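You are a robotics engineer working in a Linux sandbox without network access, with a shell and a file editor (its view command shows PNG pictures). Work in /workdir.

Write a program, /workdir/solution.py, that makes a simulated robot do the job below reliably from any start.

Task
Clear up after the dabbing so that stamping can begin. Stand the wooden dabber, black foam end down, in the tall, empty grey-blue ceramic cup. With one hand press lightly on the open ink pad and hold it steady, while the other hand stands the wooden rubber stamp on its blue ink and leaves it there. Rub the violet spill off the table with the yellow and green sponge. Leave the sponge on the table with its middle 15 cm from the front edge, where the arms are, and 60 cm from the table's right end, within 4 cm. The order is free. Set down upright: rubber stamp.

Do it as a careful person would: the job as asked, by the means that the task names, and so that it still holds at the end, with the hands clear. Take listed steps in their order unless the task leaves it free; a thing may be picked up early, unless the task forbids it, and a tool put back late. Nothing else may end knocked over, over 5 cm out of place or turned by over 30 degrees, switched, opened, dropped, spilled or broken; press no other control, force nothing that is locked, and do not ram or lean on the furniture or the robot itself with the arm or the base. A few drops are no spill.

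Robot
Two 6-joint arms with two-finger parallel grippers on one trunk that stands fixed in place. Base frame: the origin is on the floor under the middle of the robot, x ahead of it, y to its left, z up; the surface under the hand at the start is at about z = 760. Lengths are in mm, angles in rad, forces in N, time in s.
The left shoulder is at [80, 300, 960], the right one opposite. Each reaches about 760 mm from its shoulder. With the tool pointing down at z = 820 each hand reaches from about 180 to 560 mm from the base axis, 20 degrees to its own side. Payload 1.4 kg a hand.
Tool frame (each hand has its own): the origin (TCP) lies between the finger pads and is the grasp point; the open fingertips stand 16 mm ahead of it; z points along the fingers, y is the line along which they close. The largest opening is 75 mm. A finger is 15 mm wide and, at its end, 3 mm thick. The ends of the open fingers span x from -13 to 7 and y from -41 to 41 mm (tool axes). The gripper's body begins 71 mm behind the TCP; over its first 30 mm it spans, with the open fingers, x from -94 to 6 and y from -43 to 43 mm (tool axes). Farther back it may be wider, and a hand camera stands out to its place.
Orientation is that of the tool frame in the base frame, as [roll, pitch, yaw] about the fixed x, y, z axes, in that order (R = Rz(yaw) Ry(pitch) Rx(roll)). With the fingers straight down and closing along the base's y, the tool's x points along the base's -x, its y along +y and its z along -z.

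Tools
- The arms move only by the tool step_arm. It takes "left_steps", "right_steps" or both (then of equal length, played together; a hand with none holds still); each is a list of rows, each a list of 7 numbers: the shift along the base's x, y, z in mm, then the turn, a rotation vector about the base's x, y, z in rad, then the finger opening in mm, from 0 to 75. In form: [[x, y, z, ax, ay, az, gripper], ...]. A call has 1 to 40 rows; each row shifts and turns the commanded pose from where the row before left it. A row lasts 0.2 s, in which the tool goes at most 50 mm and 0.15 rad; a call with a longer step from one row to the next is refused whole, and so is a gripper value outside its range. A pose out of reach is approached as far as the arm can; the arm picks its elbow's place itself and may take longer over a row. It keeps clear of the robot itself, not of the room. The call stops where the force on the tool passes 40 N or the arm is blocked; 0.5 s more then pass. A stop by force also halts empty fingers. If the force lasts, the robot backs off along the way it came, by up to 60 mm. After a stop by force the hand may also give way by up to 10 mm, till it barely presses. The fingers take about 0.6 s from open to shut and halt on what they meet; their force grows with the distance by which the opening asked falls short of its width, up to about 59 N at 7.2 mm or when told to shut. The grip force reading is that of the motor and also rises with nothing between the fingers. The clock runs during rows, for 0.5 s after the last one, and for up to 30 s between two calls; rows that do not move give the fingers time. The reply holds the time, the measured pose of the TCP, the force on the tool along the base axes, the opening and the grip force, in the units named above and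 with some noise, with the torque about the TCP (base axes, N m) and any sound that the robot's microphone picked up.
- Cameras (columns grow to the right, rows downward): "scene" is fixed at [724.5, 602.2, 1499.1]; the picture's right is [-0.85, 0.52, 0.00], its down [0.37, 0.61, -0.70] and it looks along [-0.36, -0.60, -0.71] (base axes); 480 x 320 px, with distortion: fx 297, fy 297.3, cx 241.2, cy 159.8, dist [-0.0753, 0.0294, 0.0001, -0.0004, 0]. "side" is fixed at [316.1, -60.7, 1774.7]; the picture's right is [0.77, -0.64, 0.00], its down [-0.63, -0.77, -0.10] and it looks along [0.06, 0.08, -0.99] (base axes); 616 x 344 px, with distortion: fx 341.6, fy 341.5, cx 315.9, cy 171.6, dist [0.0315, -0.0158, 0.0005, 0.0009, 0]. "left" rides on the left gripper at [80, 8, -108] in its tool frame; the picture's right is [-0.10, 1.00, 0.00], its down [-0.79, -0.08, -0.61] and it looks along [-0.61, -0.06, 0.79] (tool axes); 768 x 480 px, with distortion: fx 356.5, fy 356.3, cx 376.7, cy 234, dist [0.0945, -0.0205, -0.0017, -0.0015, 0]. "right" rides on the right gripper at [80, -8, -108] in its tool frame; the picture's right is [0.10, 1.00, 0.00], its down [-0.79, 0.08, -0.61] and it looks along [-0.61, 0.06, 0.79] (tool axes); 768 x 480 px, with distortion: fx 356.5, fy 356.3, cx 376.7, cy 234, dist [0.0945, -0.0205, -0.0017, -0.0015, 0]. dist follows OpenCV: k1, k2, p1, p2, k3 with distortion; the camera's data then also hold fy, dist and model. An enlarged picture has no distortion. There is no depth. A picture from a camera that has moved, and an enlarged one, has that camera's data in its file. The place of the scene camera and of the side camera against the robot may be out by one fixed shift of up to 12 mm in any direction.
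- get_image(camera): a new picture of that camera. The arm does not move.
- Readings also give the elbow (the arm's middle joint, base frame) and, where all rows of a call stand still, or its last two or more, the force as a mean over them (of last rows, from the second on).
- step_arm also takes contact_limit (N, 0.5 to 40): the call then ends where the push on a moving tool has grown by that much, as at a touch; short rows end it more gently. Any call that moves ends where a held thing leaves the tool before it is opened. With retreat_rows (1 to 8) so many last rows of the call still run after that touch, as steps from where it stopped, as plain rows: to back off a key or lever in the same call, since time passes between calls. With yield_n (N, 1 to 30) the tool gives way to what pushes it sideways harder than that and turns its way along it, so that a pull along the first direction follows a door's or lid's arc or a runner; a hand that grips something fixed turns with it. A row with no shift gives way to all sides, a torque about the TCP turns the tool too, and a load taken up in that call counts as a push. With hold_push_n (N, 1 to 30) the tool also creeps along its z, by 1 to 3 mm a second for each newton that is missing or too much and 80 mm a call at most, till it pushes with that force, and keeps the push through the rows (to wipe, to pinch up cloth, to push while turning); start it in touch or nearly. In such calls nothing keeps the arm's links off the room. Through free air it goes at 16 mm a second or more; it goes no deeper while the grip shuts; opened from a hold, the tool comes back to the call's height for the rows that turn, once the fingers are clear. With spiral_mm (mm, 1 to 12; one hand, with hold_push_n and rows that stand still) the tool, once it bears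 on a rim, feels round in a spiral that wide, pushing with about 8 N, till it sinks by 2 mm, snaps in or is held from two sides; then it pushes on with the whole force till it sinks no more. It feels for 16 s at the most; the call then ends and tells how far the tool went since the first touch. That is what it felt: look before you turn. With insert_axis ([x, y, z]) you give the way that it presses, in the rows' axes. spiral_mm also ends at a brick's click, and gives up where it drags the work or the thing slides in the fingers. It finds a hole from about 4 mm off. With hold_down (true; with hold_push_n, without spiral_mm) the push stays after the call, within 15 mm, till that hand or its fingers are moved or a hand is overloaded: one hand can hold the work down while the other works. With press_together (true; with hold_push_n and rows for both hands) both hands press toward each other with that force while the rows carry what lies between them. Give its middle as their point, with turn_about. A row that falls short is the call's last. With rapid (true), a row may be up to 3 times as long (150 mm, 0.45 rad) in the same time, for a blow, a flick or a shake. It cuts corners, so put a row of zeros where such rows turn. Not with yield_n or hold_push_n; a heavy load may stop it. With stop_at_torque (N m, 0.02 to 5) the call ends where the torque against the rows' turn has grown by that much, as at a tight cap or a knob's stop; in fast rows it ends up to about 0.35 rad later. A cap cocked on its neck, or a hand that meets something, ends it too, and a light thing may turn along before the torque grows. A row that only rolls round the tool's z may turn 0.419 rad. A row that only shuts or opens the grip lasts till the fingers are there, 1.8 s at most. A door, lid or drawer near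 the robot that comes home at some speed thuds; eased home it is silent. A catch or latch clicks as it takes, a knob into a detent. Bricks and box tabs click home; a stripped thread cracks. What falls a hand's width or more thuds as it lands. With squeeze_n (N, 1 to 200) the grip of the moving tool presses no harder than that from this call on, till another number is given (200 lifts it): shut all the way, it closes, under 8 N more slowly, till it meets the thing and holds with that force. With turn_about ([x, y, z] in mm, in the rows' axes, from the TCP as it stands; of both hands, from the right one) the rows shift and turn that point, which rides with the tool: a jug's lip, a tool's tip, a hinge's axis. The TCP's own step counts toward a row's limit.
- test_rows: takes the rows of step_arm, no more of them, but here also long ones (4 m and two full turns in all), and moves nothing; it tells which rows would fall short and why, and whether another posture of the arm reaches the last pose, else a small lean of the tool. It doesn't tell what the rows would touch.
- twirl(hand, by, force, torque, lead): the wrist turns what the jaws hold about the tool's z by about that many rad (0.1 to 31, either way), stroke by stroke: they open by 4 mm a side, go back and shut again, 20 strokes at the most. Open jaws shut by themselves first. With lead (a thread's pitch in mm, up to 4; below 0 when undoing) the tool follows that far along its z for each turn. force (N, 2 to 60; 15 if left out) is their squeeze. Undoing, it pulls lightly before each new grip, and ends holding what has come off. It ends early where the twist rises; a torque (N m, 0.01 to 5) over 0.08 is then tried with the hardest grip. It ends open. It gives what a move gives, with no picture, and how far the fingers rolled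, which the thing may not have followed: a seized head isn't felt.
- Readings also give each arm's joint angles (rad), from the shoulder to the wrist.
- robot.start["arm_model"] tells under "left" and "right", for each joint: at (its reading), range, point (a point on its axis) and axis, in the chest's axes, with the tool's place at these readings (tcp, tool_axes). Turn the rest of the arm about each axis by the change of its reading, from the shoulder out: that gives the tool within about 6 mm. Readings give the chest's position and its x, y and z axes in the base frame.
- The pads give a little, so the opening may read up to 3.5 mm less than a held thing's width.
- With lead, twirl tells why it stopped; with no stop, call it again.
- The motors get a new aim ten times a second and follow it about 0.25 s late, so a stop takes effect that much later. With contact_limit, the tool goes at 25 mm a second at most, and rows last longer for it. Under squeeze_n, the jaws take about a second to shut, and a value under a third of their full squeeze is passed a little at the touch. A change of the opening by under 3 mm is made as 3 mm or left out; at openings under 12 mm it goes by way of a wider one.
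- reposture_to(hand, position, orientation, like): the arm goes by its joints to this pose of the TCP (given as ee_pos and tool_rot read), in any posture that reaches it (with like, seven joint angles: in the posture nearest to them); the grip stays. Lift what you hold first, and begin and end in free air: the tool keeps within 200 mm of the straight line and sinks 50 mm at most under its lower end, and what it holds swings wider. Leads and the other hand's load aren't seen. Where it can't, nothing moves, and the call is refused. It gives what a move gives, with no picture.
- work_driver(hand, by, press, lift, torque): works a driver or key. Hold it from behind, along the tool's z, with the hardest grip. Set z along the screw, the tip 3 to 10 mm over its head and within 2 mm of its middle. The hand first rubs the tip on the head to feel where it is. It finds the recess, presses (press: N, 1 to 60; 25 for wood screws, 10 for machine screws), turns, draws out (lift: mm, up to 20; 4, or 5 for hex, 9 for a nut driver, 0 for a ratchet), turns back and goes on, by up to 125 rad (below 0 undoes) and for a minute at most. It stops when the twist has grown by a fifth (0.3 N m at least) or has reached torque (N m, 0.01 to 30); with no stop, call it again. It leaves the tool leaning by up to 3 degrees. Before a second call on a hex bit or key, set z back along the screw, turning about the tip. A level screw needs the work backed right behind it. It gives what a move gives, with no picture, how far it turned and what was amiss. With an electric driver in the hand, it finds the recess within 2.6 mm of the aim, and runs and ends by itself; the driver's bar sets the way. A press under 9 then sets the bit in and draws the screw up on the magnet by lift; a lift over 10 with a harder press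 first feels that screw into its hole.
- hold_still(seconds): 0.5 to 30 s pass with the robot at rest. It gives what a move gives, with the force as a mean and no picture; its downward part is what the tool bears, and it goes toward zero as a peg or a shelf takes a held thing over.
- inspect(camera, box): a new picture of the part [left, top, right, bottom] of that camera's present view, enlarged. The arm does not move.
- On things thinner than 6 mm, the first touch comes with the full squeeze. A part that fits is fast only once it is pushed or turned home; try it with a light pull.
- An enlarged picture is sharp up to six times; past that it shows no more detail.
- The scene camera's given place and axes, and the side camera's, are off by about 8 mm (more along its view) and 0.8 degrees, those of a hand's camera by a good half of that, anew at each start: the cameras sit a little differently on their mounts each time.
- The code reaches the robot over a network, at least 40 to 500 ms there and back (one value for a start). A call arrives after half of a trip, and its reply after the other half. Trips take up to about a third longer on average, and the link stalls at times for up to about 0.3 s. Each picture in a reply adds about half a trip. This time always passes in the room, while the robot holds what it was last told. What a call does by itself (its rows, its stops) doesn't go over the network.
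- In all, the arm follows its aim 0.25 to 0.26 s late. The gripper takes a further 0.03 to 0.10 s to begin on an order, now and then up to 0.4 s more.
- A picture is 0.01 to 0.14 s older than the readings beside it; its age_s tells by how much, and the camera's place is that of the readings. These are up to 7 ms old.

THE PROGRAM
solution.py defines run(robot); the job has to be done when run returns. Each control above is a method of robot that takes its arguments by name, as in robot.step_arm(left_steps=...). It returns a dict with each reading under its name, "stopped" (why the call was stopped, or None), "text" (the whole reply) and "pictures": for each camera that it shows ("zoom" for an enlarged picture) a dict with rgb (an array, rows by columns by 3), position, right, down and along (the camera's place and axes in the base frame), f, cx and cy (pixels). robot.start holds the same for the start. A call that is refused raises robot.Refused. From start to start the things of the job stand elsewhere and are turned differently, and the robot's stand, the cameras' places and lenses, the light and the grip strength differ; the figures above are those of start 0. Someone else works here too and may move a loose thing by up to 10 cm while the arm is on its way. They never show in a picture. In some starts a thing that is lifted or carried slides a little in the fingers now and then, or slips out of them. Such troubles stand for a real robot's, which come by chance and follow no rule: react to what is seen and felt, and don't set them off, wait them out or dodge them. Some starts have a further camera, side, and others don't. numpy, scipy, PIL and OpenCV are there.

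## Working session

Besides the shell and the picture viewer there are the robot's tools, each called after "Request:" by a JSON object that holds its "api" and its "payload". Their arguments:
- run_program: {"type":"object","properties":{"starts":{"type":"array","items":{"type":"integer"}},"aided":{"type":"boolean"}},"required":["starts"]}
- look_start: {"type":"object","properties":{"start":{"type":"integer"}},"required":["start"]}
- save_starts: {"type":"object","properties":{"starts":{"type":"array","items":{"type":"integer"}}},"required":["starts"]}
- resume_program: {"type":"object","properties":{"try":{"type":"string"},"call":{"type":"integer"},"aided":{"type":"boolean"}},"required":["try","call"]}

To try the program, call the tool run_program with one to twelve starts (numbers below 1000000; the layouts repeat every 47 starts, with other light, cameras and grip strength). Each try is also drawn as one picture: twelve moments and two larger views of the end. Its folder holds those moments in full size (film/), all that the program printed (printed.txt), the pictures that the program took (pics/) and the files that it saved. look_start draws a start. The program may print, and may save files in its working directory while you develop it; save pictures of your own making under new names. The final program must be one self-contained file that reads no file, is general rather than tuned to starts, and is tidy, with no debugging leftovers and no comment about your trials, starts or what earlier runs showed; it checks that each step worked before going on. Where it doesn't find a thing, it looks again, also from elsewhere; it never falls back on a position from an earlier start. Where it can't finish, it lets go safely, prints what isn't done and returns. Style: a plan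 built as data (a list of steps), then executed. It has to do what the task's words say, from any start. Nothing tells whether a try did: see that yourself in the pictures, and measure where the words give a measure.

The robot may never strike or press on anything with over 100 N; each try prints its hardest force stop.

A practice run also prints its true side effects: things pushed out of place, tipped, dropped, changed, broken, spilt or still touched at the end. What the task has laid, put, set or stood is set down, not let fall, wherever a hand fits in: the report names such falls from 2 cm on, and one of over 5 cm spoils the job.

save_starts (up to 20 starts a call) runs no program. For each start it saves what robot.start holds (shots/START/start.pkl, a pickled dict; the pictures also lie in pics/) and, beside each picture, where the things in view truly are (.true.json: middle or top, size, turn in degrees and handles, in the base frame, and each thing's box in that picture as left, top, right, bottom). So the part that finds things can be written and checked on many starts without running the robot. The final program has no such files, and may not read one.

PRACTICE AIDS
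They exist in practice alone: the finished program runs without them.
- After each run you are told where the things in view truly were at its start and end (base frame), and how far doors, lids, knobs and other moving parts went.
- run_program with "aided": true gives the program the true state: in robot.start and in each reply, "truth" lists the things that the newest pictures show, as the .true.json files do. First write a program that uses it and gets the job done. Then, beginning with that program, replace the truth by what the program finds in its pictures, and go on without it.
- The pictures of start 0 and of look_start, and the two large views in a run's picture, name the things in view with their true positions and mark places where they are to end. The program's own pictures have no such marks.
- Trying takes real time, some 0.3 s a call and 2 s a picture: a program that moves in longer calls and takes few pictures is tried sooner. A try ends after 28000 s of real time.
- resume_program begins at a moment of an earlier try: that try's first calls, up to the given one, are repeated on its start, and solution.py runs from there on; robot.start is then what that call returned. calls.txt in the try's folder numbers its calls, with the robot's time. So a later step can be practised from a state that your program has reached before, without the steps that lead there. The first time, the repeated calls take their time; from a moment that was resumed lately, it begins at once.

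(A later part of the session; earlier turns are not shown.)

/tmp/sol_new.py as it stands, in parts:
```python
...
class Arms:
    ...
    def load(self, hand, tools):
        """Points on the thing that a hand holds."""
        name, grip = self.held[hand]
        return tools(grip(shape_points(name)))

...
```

View /workdir/dev/v.png

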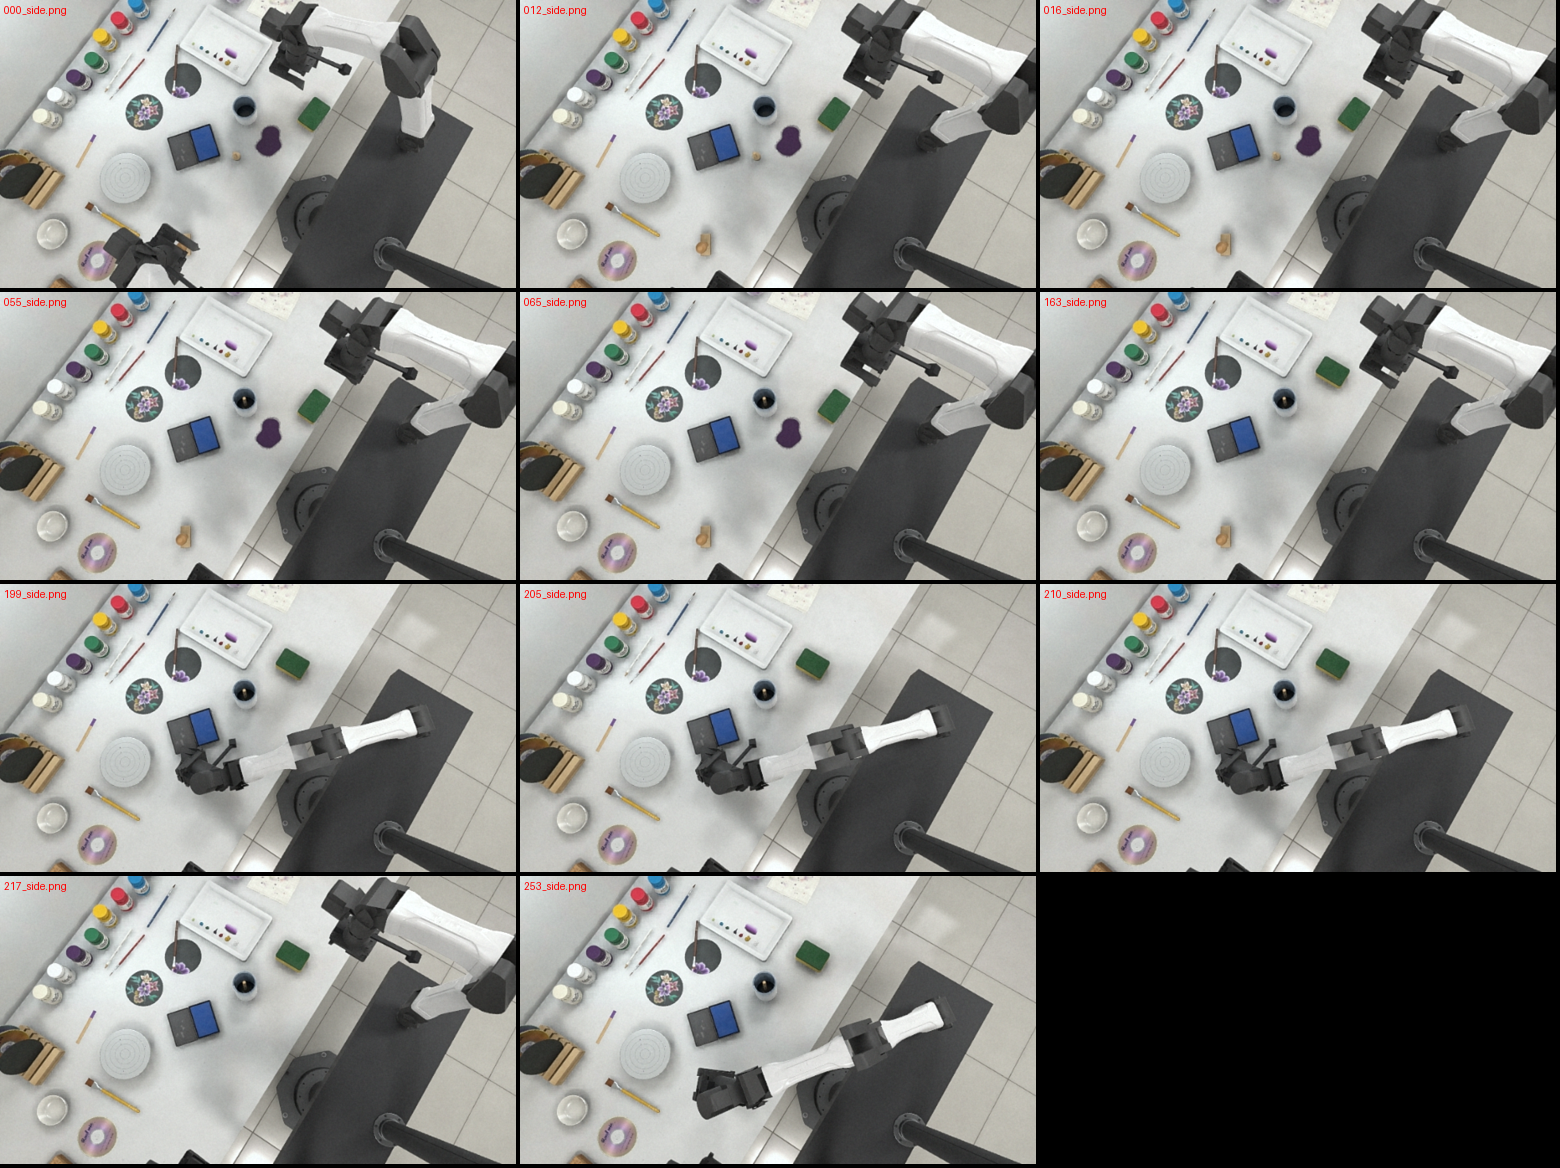

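View /workdir/runs/058_start652711/film.png

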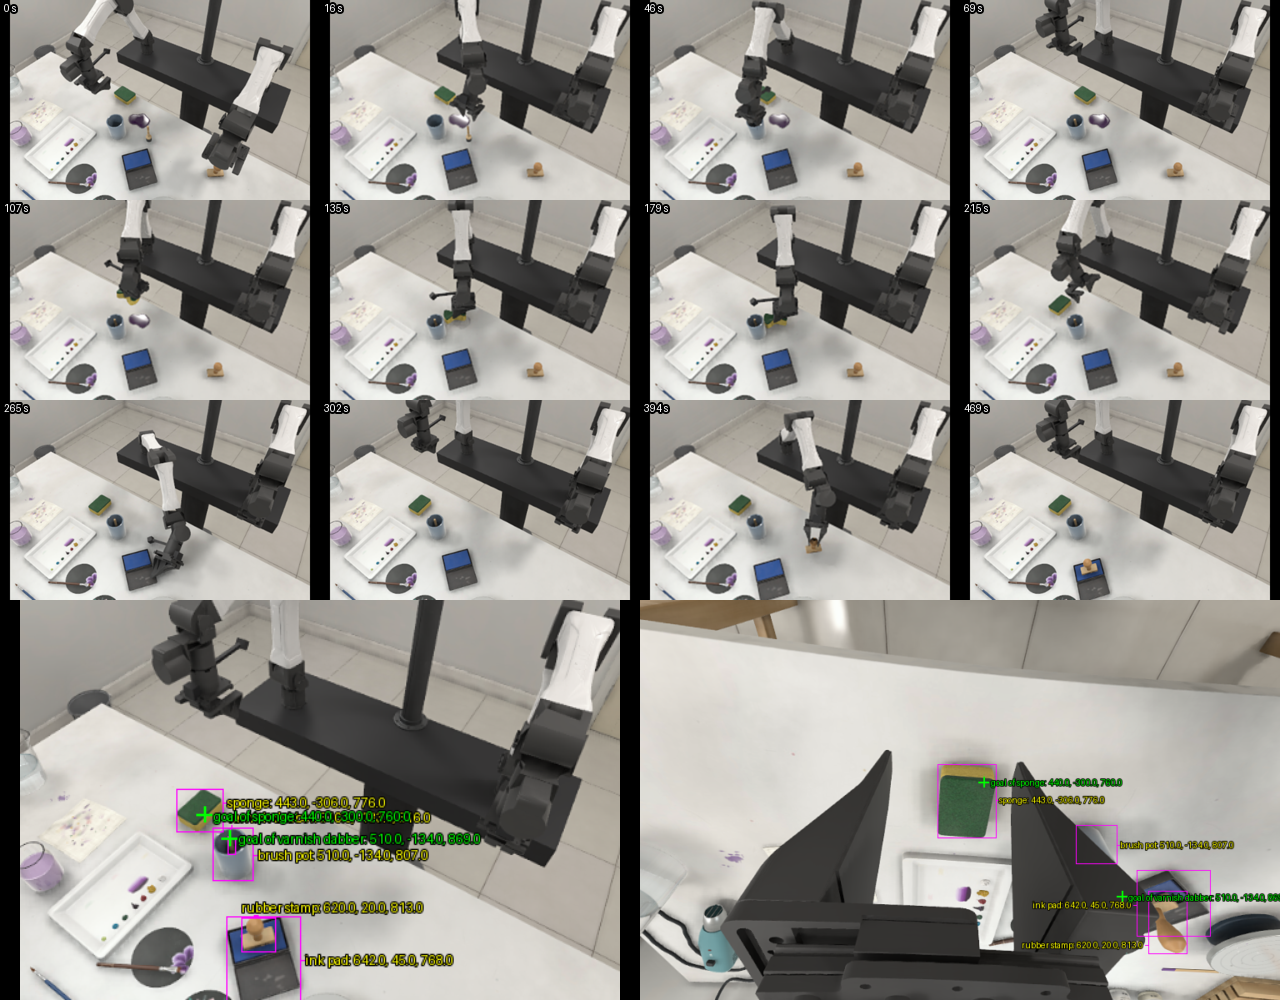

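```bash
cd /workdir; d=runs/058_start652711; ls $d/pics | grep png | awk -F_ '$1>=250' | tr '\n' ' '; echo; cat dev/seq.py; python3 dev/seq.py 058_start652711 252 301 dev/v1.png; sed -n 195,262p $d/calls.txt | tr '\n' ';'; python3 - <<'E'
import json,os
d='runs/058_start652711/pics'
for n in sorted(os.listdir(d)):
    if n.endswith('.json') and 250<=int(n[:3])<=301:
        j=json.load(open(f'{d}/{n}')); print(n,{k:j[k] for k in j if k in('position','time','time_s')})
E
```

```text
252_scene.png 253_side.png 254_right.png 256_right.png 269_right.png 272_right.png 275_right.png 285_right.png 289_left.png 291_left.png 296_left.png 299_left.png 300_scene.png 306_right.png 309_right.png 310_scene.png 325_right.png 326_right.png 328_right.png 
import sys,glob
from PIL import Image, ImageDraw
run,a,b=sys.argv[1],int(sys.argv[2]),int(sys.argv[3])
fs=[f for f in sorted(glob.glob(f'/workdir/runs/{run}/pics/*.png')) if a<=int(f.split('/')[-1][:3])<=b][:20]
W,H=400,250
M=Image.new('RGB',(W*4,H*((len(fs)+3)//4)))
for i,f in enumerate(fs):
    im=Image.open(f).convert('RGB').resize((W,H)); ImageDraw.Draw(im).text((4,4),f.split('/')[-1],fill=(255,0,0)); M.paste(im,((i%4)*W,(i//4)*H))
M.save(sys.argv[4])
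195 310.1 s step_arm;196 313.3 s step_arm;197 315.5 s step_arm;198 316.9 s step_arm;199 319.8 s step_arm;200 325.3 s step_arm;201 325.4 s get_image;202 327.1 s step_arm;203 327.2 s get_image;204 328.3 s step_arm;205 328.4 s get_image;206 330.4 s step_arm;207 331.3 s step_arm;208 332.1 s step_arm;209 334.9 s step_arm;210 336.3 s step_arm;211 337.5 s step_arm;212 337.6 s get_image;213 343.7 s step_arm;214 343.8 s get_image;215 345.4 s step_arm;216 346.2 s step_arm;217 347.0 s step_arm;218 347.8 s step_arm;219 348.8 s step_arm;220 354.2 s step_arm;221 354.3 s get_image;222 354.5 s get_image;223 354.8 s get_image;224 356.2 s step_arm;225 356.4 s get_image;226 357.5 s step_arm;227 358.7 s step_arm;228 359.7 s step_arm;229 360.5 s step_arm;230 361.3 s step_arm;231 364.6 s step_arm;232 366.4 s step_arm;233 367.8 s step_arm;234 368.8 s step_arm;235 373.1 s step_arm;236 378.8 s step_arm;237 378.9 s get_image;238 380.5 s step_arm;239 381.3 s step_arm;240 381.4 s get_image;241 382.6 s step_arm;242 383.4 s step_arm;243 383.6 s get_image;244 384.5 s step_arm;245 386.4 s step_arm;246 387.2 s step_arm;247 388.0 s step_arm;248 388.8 s step_arm;249 391.2 s step_arm;250 392.7 s step_arm;251 393.9 s step_arm;252 394.0 s get_image;253 398.3 s step_arm;254 399.2 s step_arm;255 402.2 s step_arm;256 402.3 s get_image;257 404.3 s step_arm;258 404.4 s get_image;259 406.3 s step_arm;260 407.1 s step_arm;261 408.2 s step_arm;262 409.2 s step_arm;252_scene.json {'position': [850.5, 310.9, 1579.4]}
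253_side.json {'position': [328.2, 46.6, 1795.4]}
254_right.json {'position': [335.0, 139.6, 894.7]}
256_right.json {'position': [325.0, 73.4, 880.0]}
269_right.json {'position': [290.4, 56.4, 940.9]}
272_right.json {'position': [302.6, 65.6, 875.9]}
275_right.json {'position': [309.9, 71.9, 861.9]}
285_right.json {'position': [330.7, 76.6, 871.3]}
289_left.json {'position': [366.2, 32.8, 931.4]}
291_left.json {'position': [410.1, 26.3, 928.9]}
296_left.json {'position': [403.4, 31.8, 927.6]}
299_left.json {'position': [509.4, 9.3, 836.0]}
300_scene.json {'position': [850.5, 310.9, 1579.4]}
```

View /workdir/dev/v1.png

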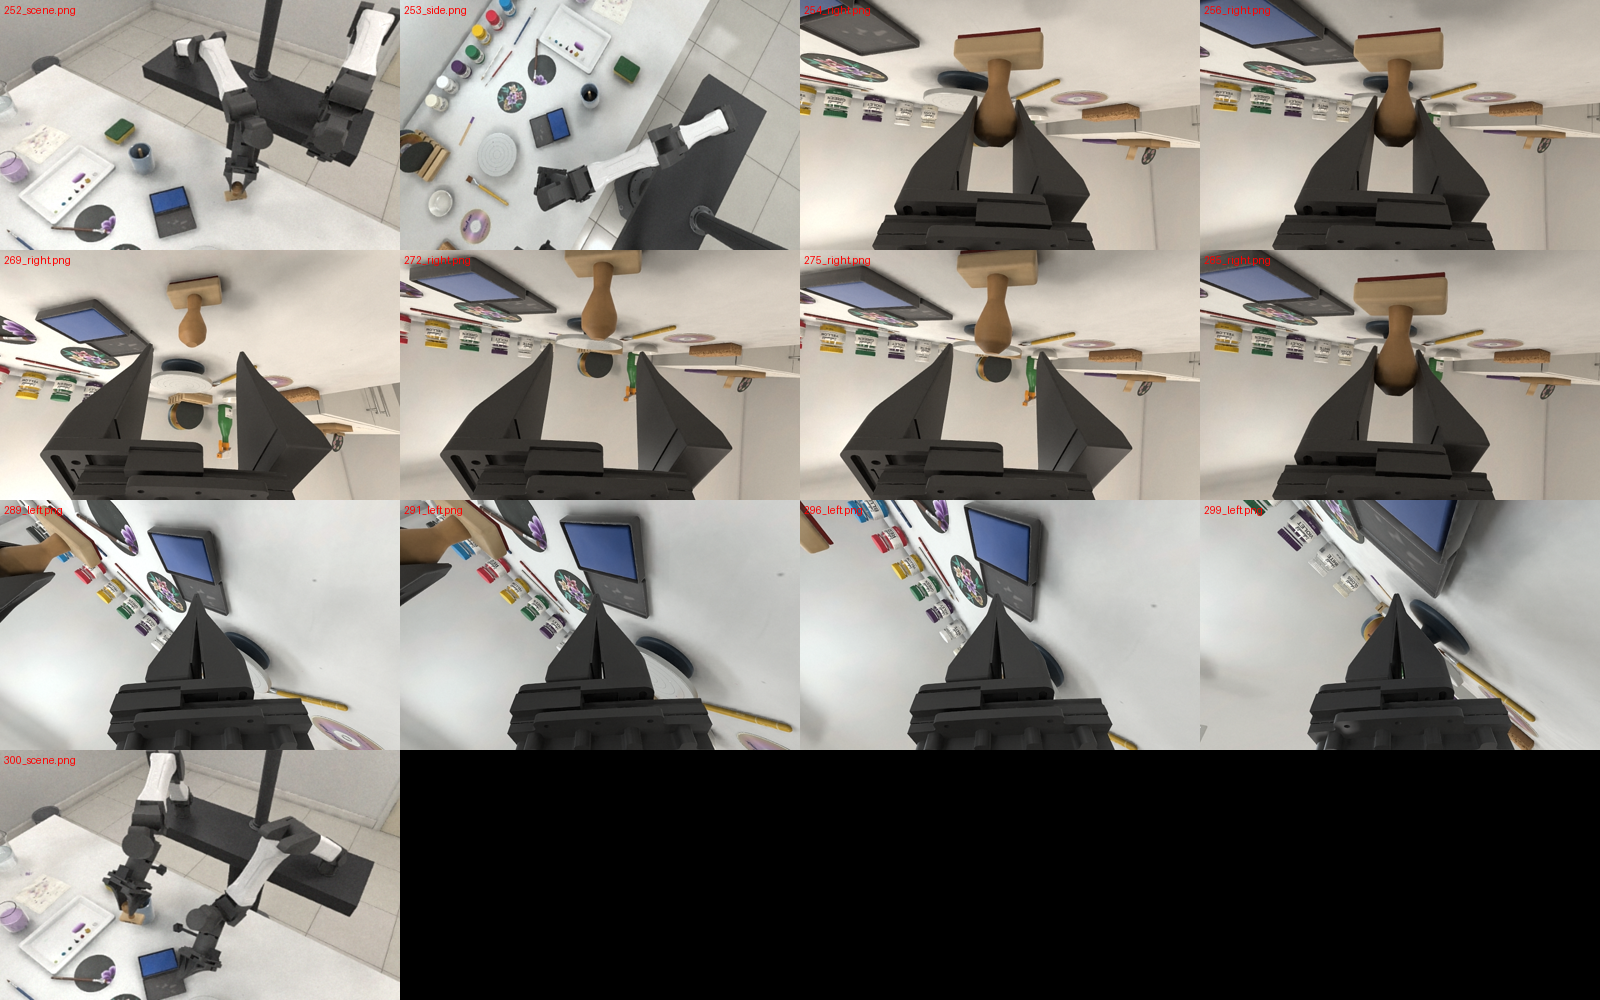

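```bash
cd /workdir; python3 - <<'E'
import json,os,cv2,numpy as np
d='runs/058_start652711/pics'
for n in ['252_scene','256_right','269_right','272_right','275_right','285_right','289_left','296_left','300_scene']:
    j=json.load(open(f'{d}/{n}.json')); im=cv2.imread(f'{d}/{n}.png'); hsv=cv2.cvtColor(im,cv2.COLOR_BGR2HSV)
    m=((hsv[...,0]>103)&(hsv[...,0]<122)&(hsv[...,1]>70)&(hsv[...,2]>70)).astype(np.uint8)
    k,l,s,c=cv2.connectedComponentsWithStats(m); i=1+np.argmax(s[1:,4])
    pts=np.argwhere(l==i)[:,::-1].astype(np.float64)
    f=j.get('fx',j.get('f')); K=np.array([[f,0,j['cx']],[0,j.get('fy',f),j['cy']],[0,0,1]])
    u=cv2.undistortPoints(pts[:,None],K,np.array(j.get('dist',[0]*5),float))[:,0]
    r=u[:,:1]*np.array(j['right'])+u[:,1:]*np.array(j['down'])+np.array(j['along']); p=np.array(j['position'])
    w=p+r*((774-p[2])/r[:,2])[:,None]
    rect=cv2.minAreaRect(w[:,:2].astype(np.float32))
    print(n,s[i,4],np.round(rect[0]),np.round(rect[1]),round(rect[2]))
E
```

```text
252_scene 974 [572.   8.] [ 65. 101.] 51
256_right 7013 [577.  41.] [75. 66.] 39
269_right 5138 [642.  27.] [ 76. 109.] 45
272_right 192 [616.  13.] [ 4. 65.] 45
275_right 94 [605.  17.] [ 3. 37.] 45
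285_right 462 [616.   5.] [20. 84.] 33
289_left 6376 [683. -14.] [ 82. 150.] 54
296_left 9743 [679.  -8.] [ 83. 150.] 53
300_scene 1044 [622.   8.] [ 64. 101.] 51
```

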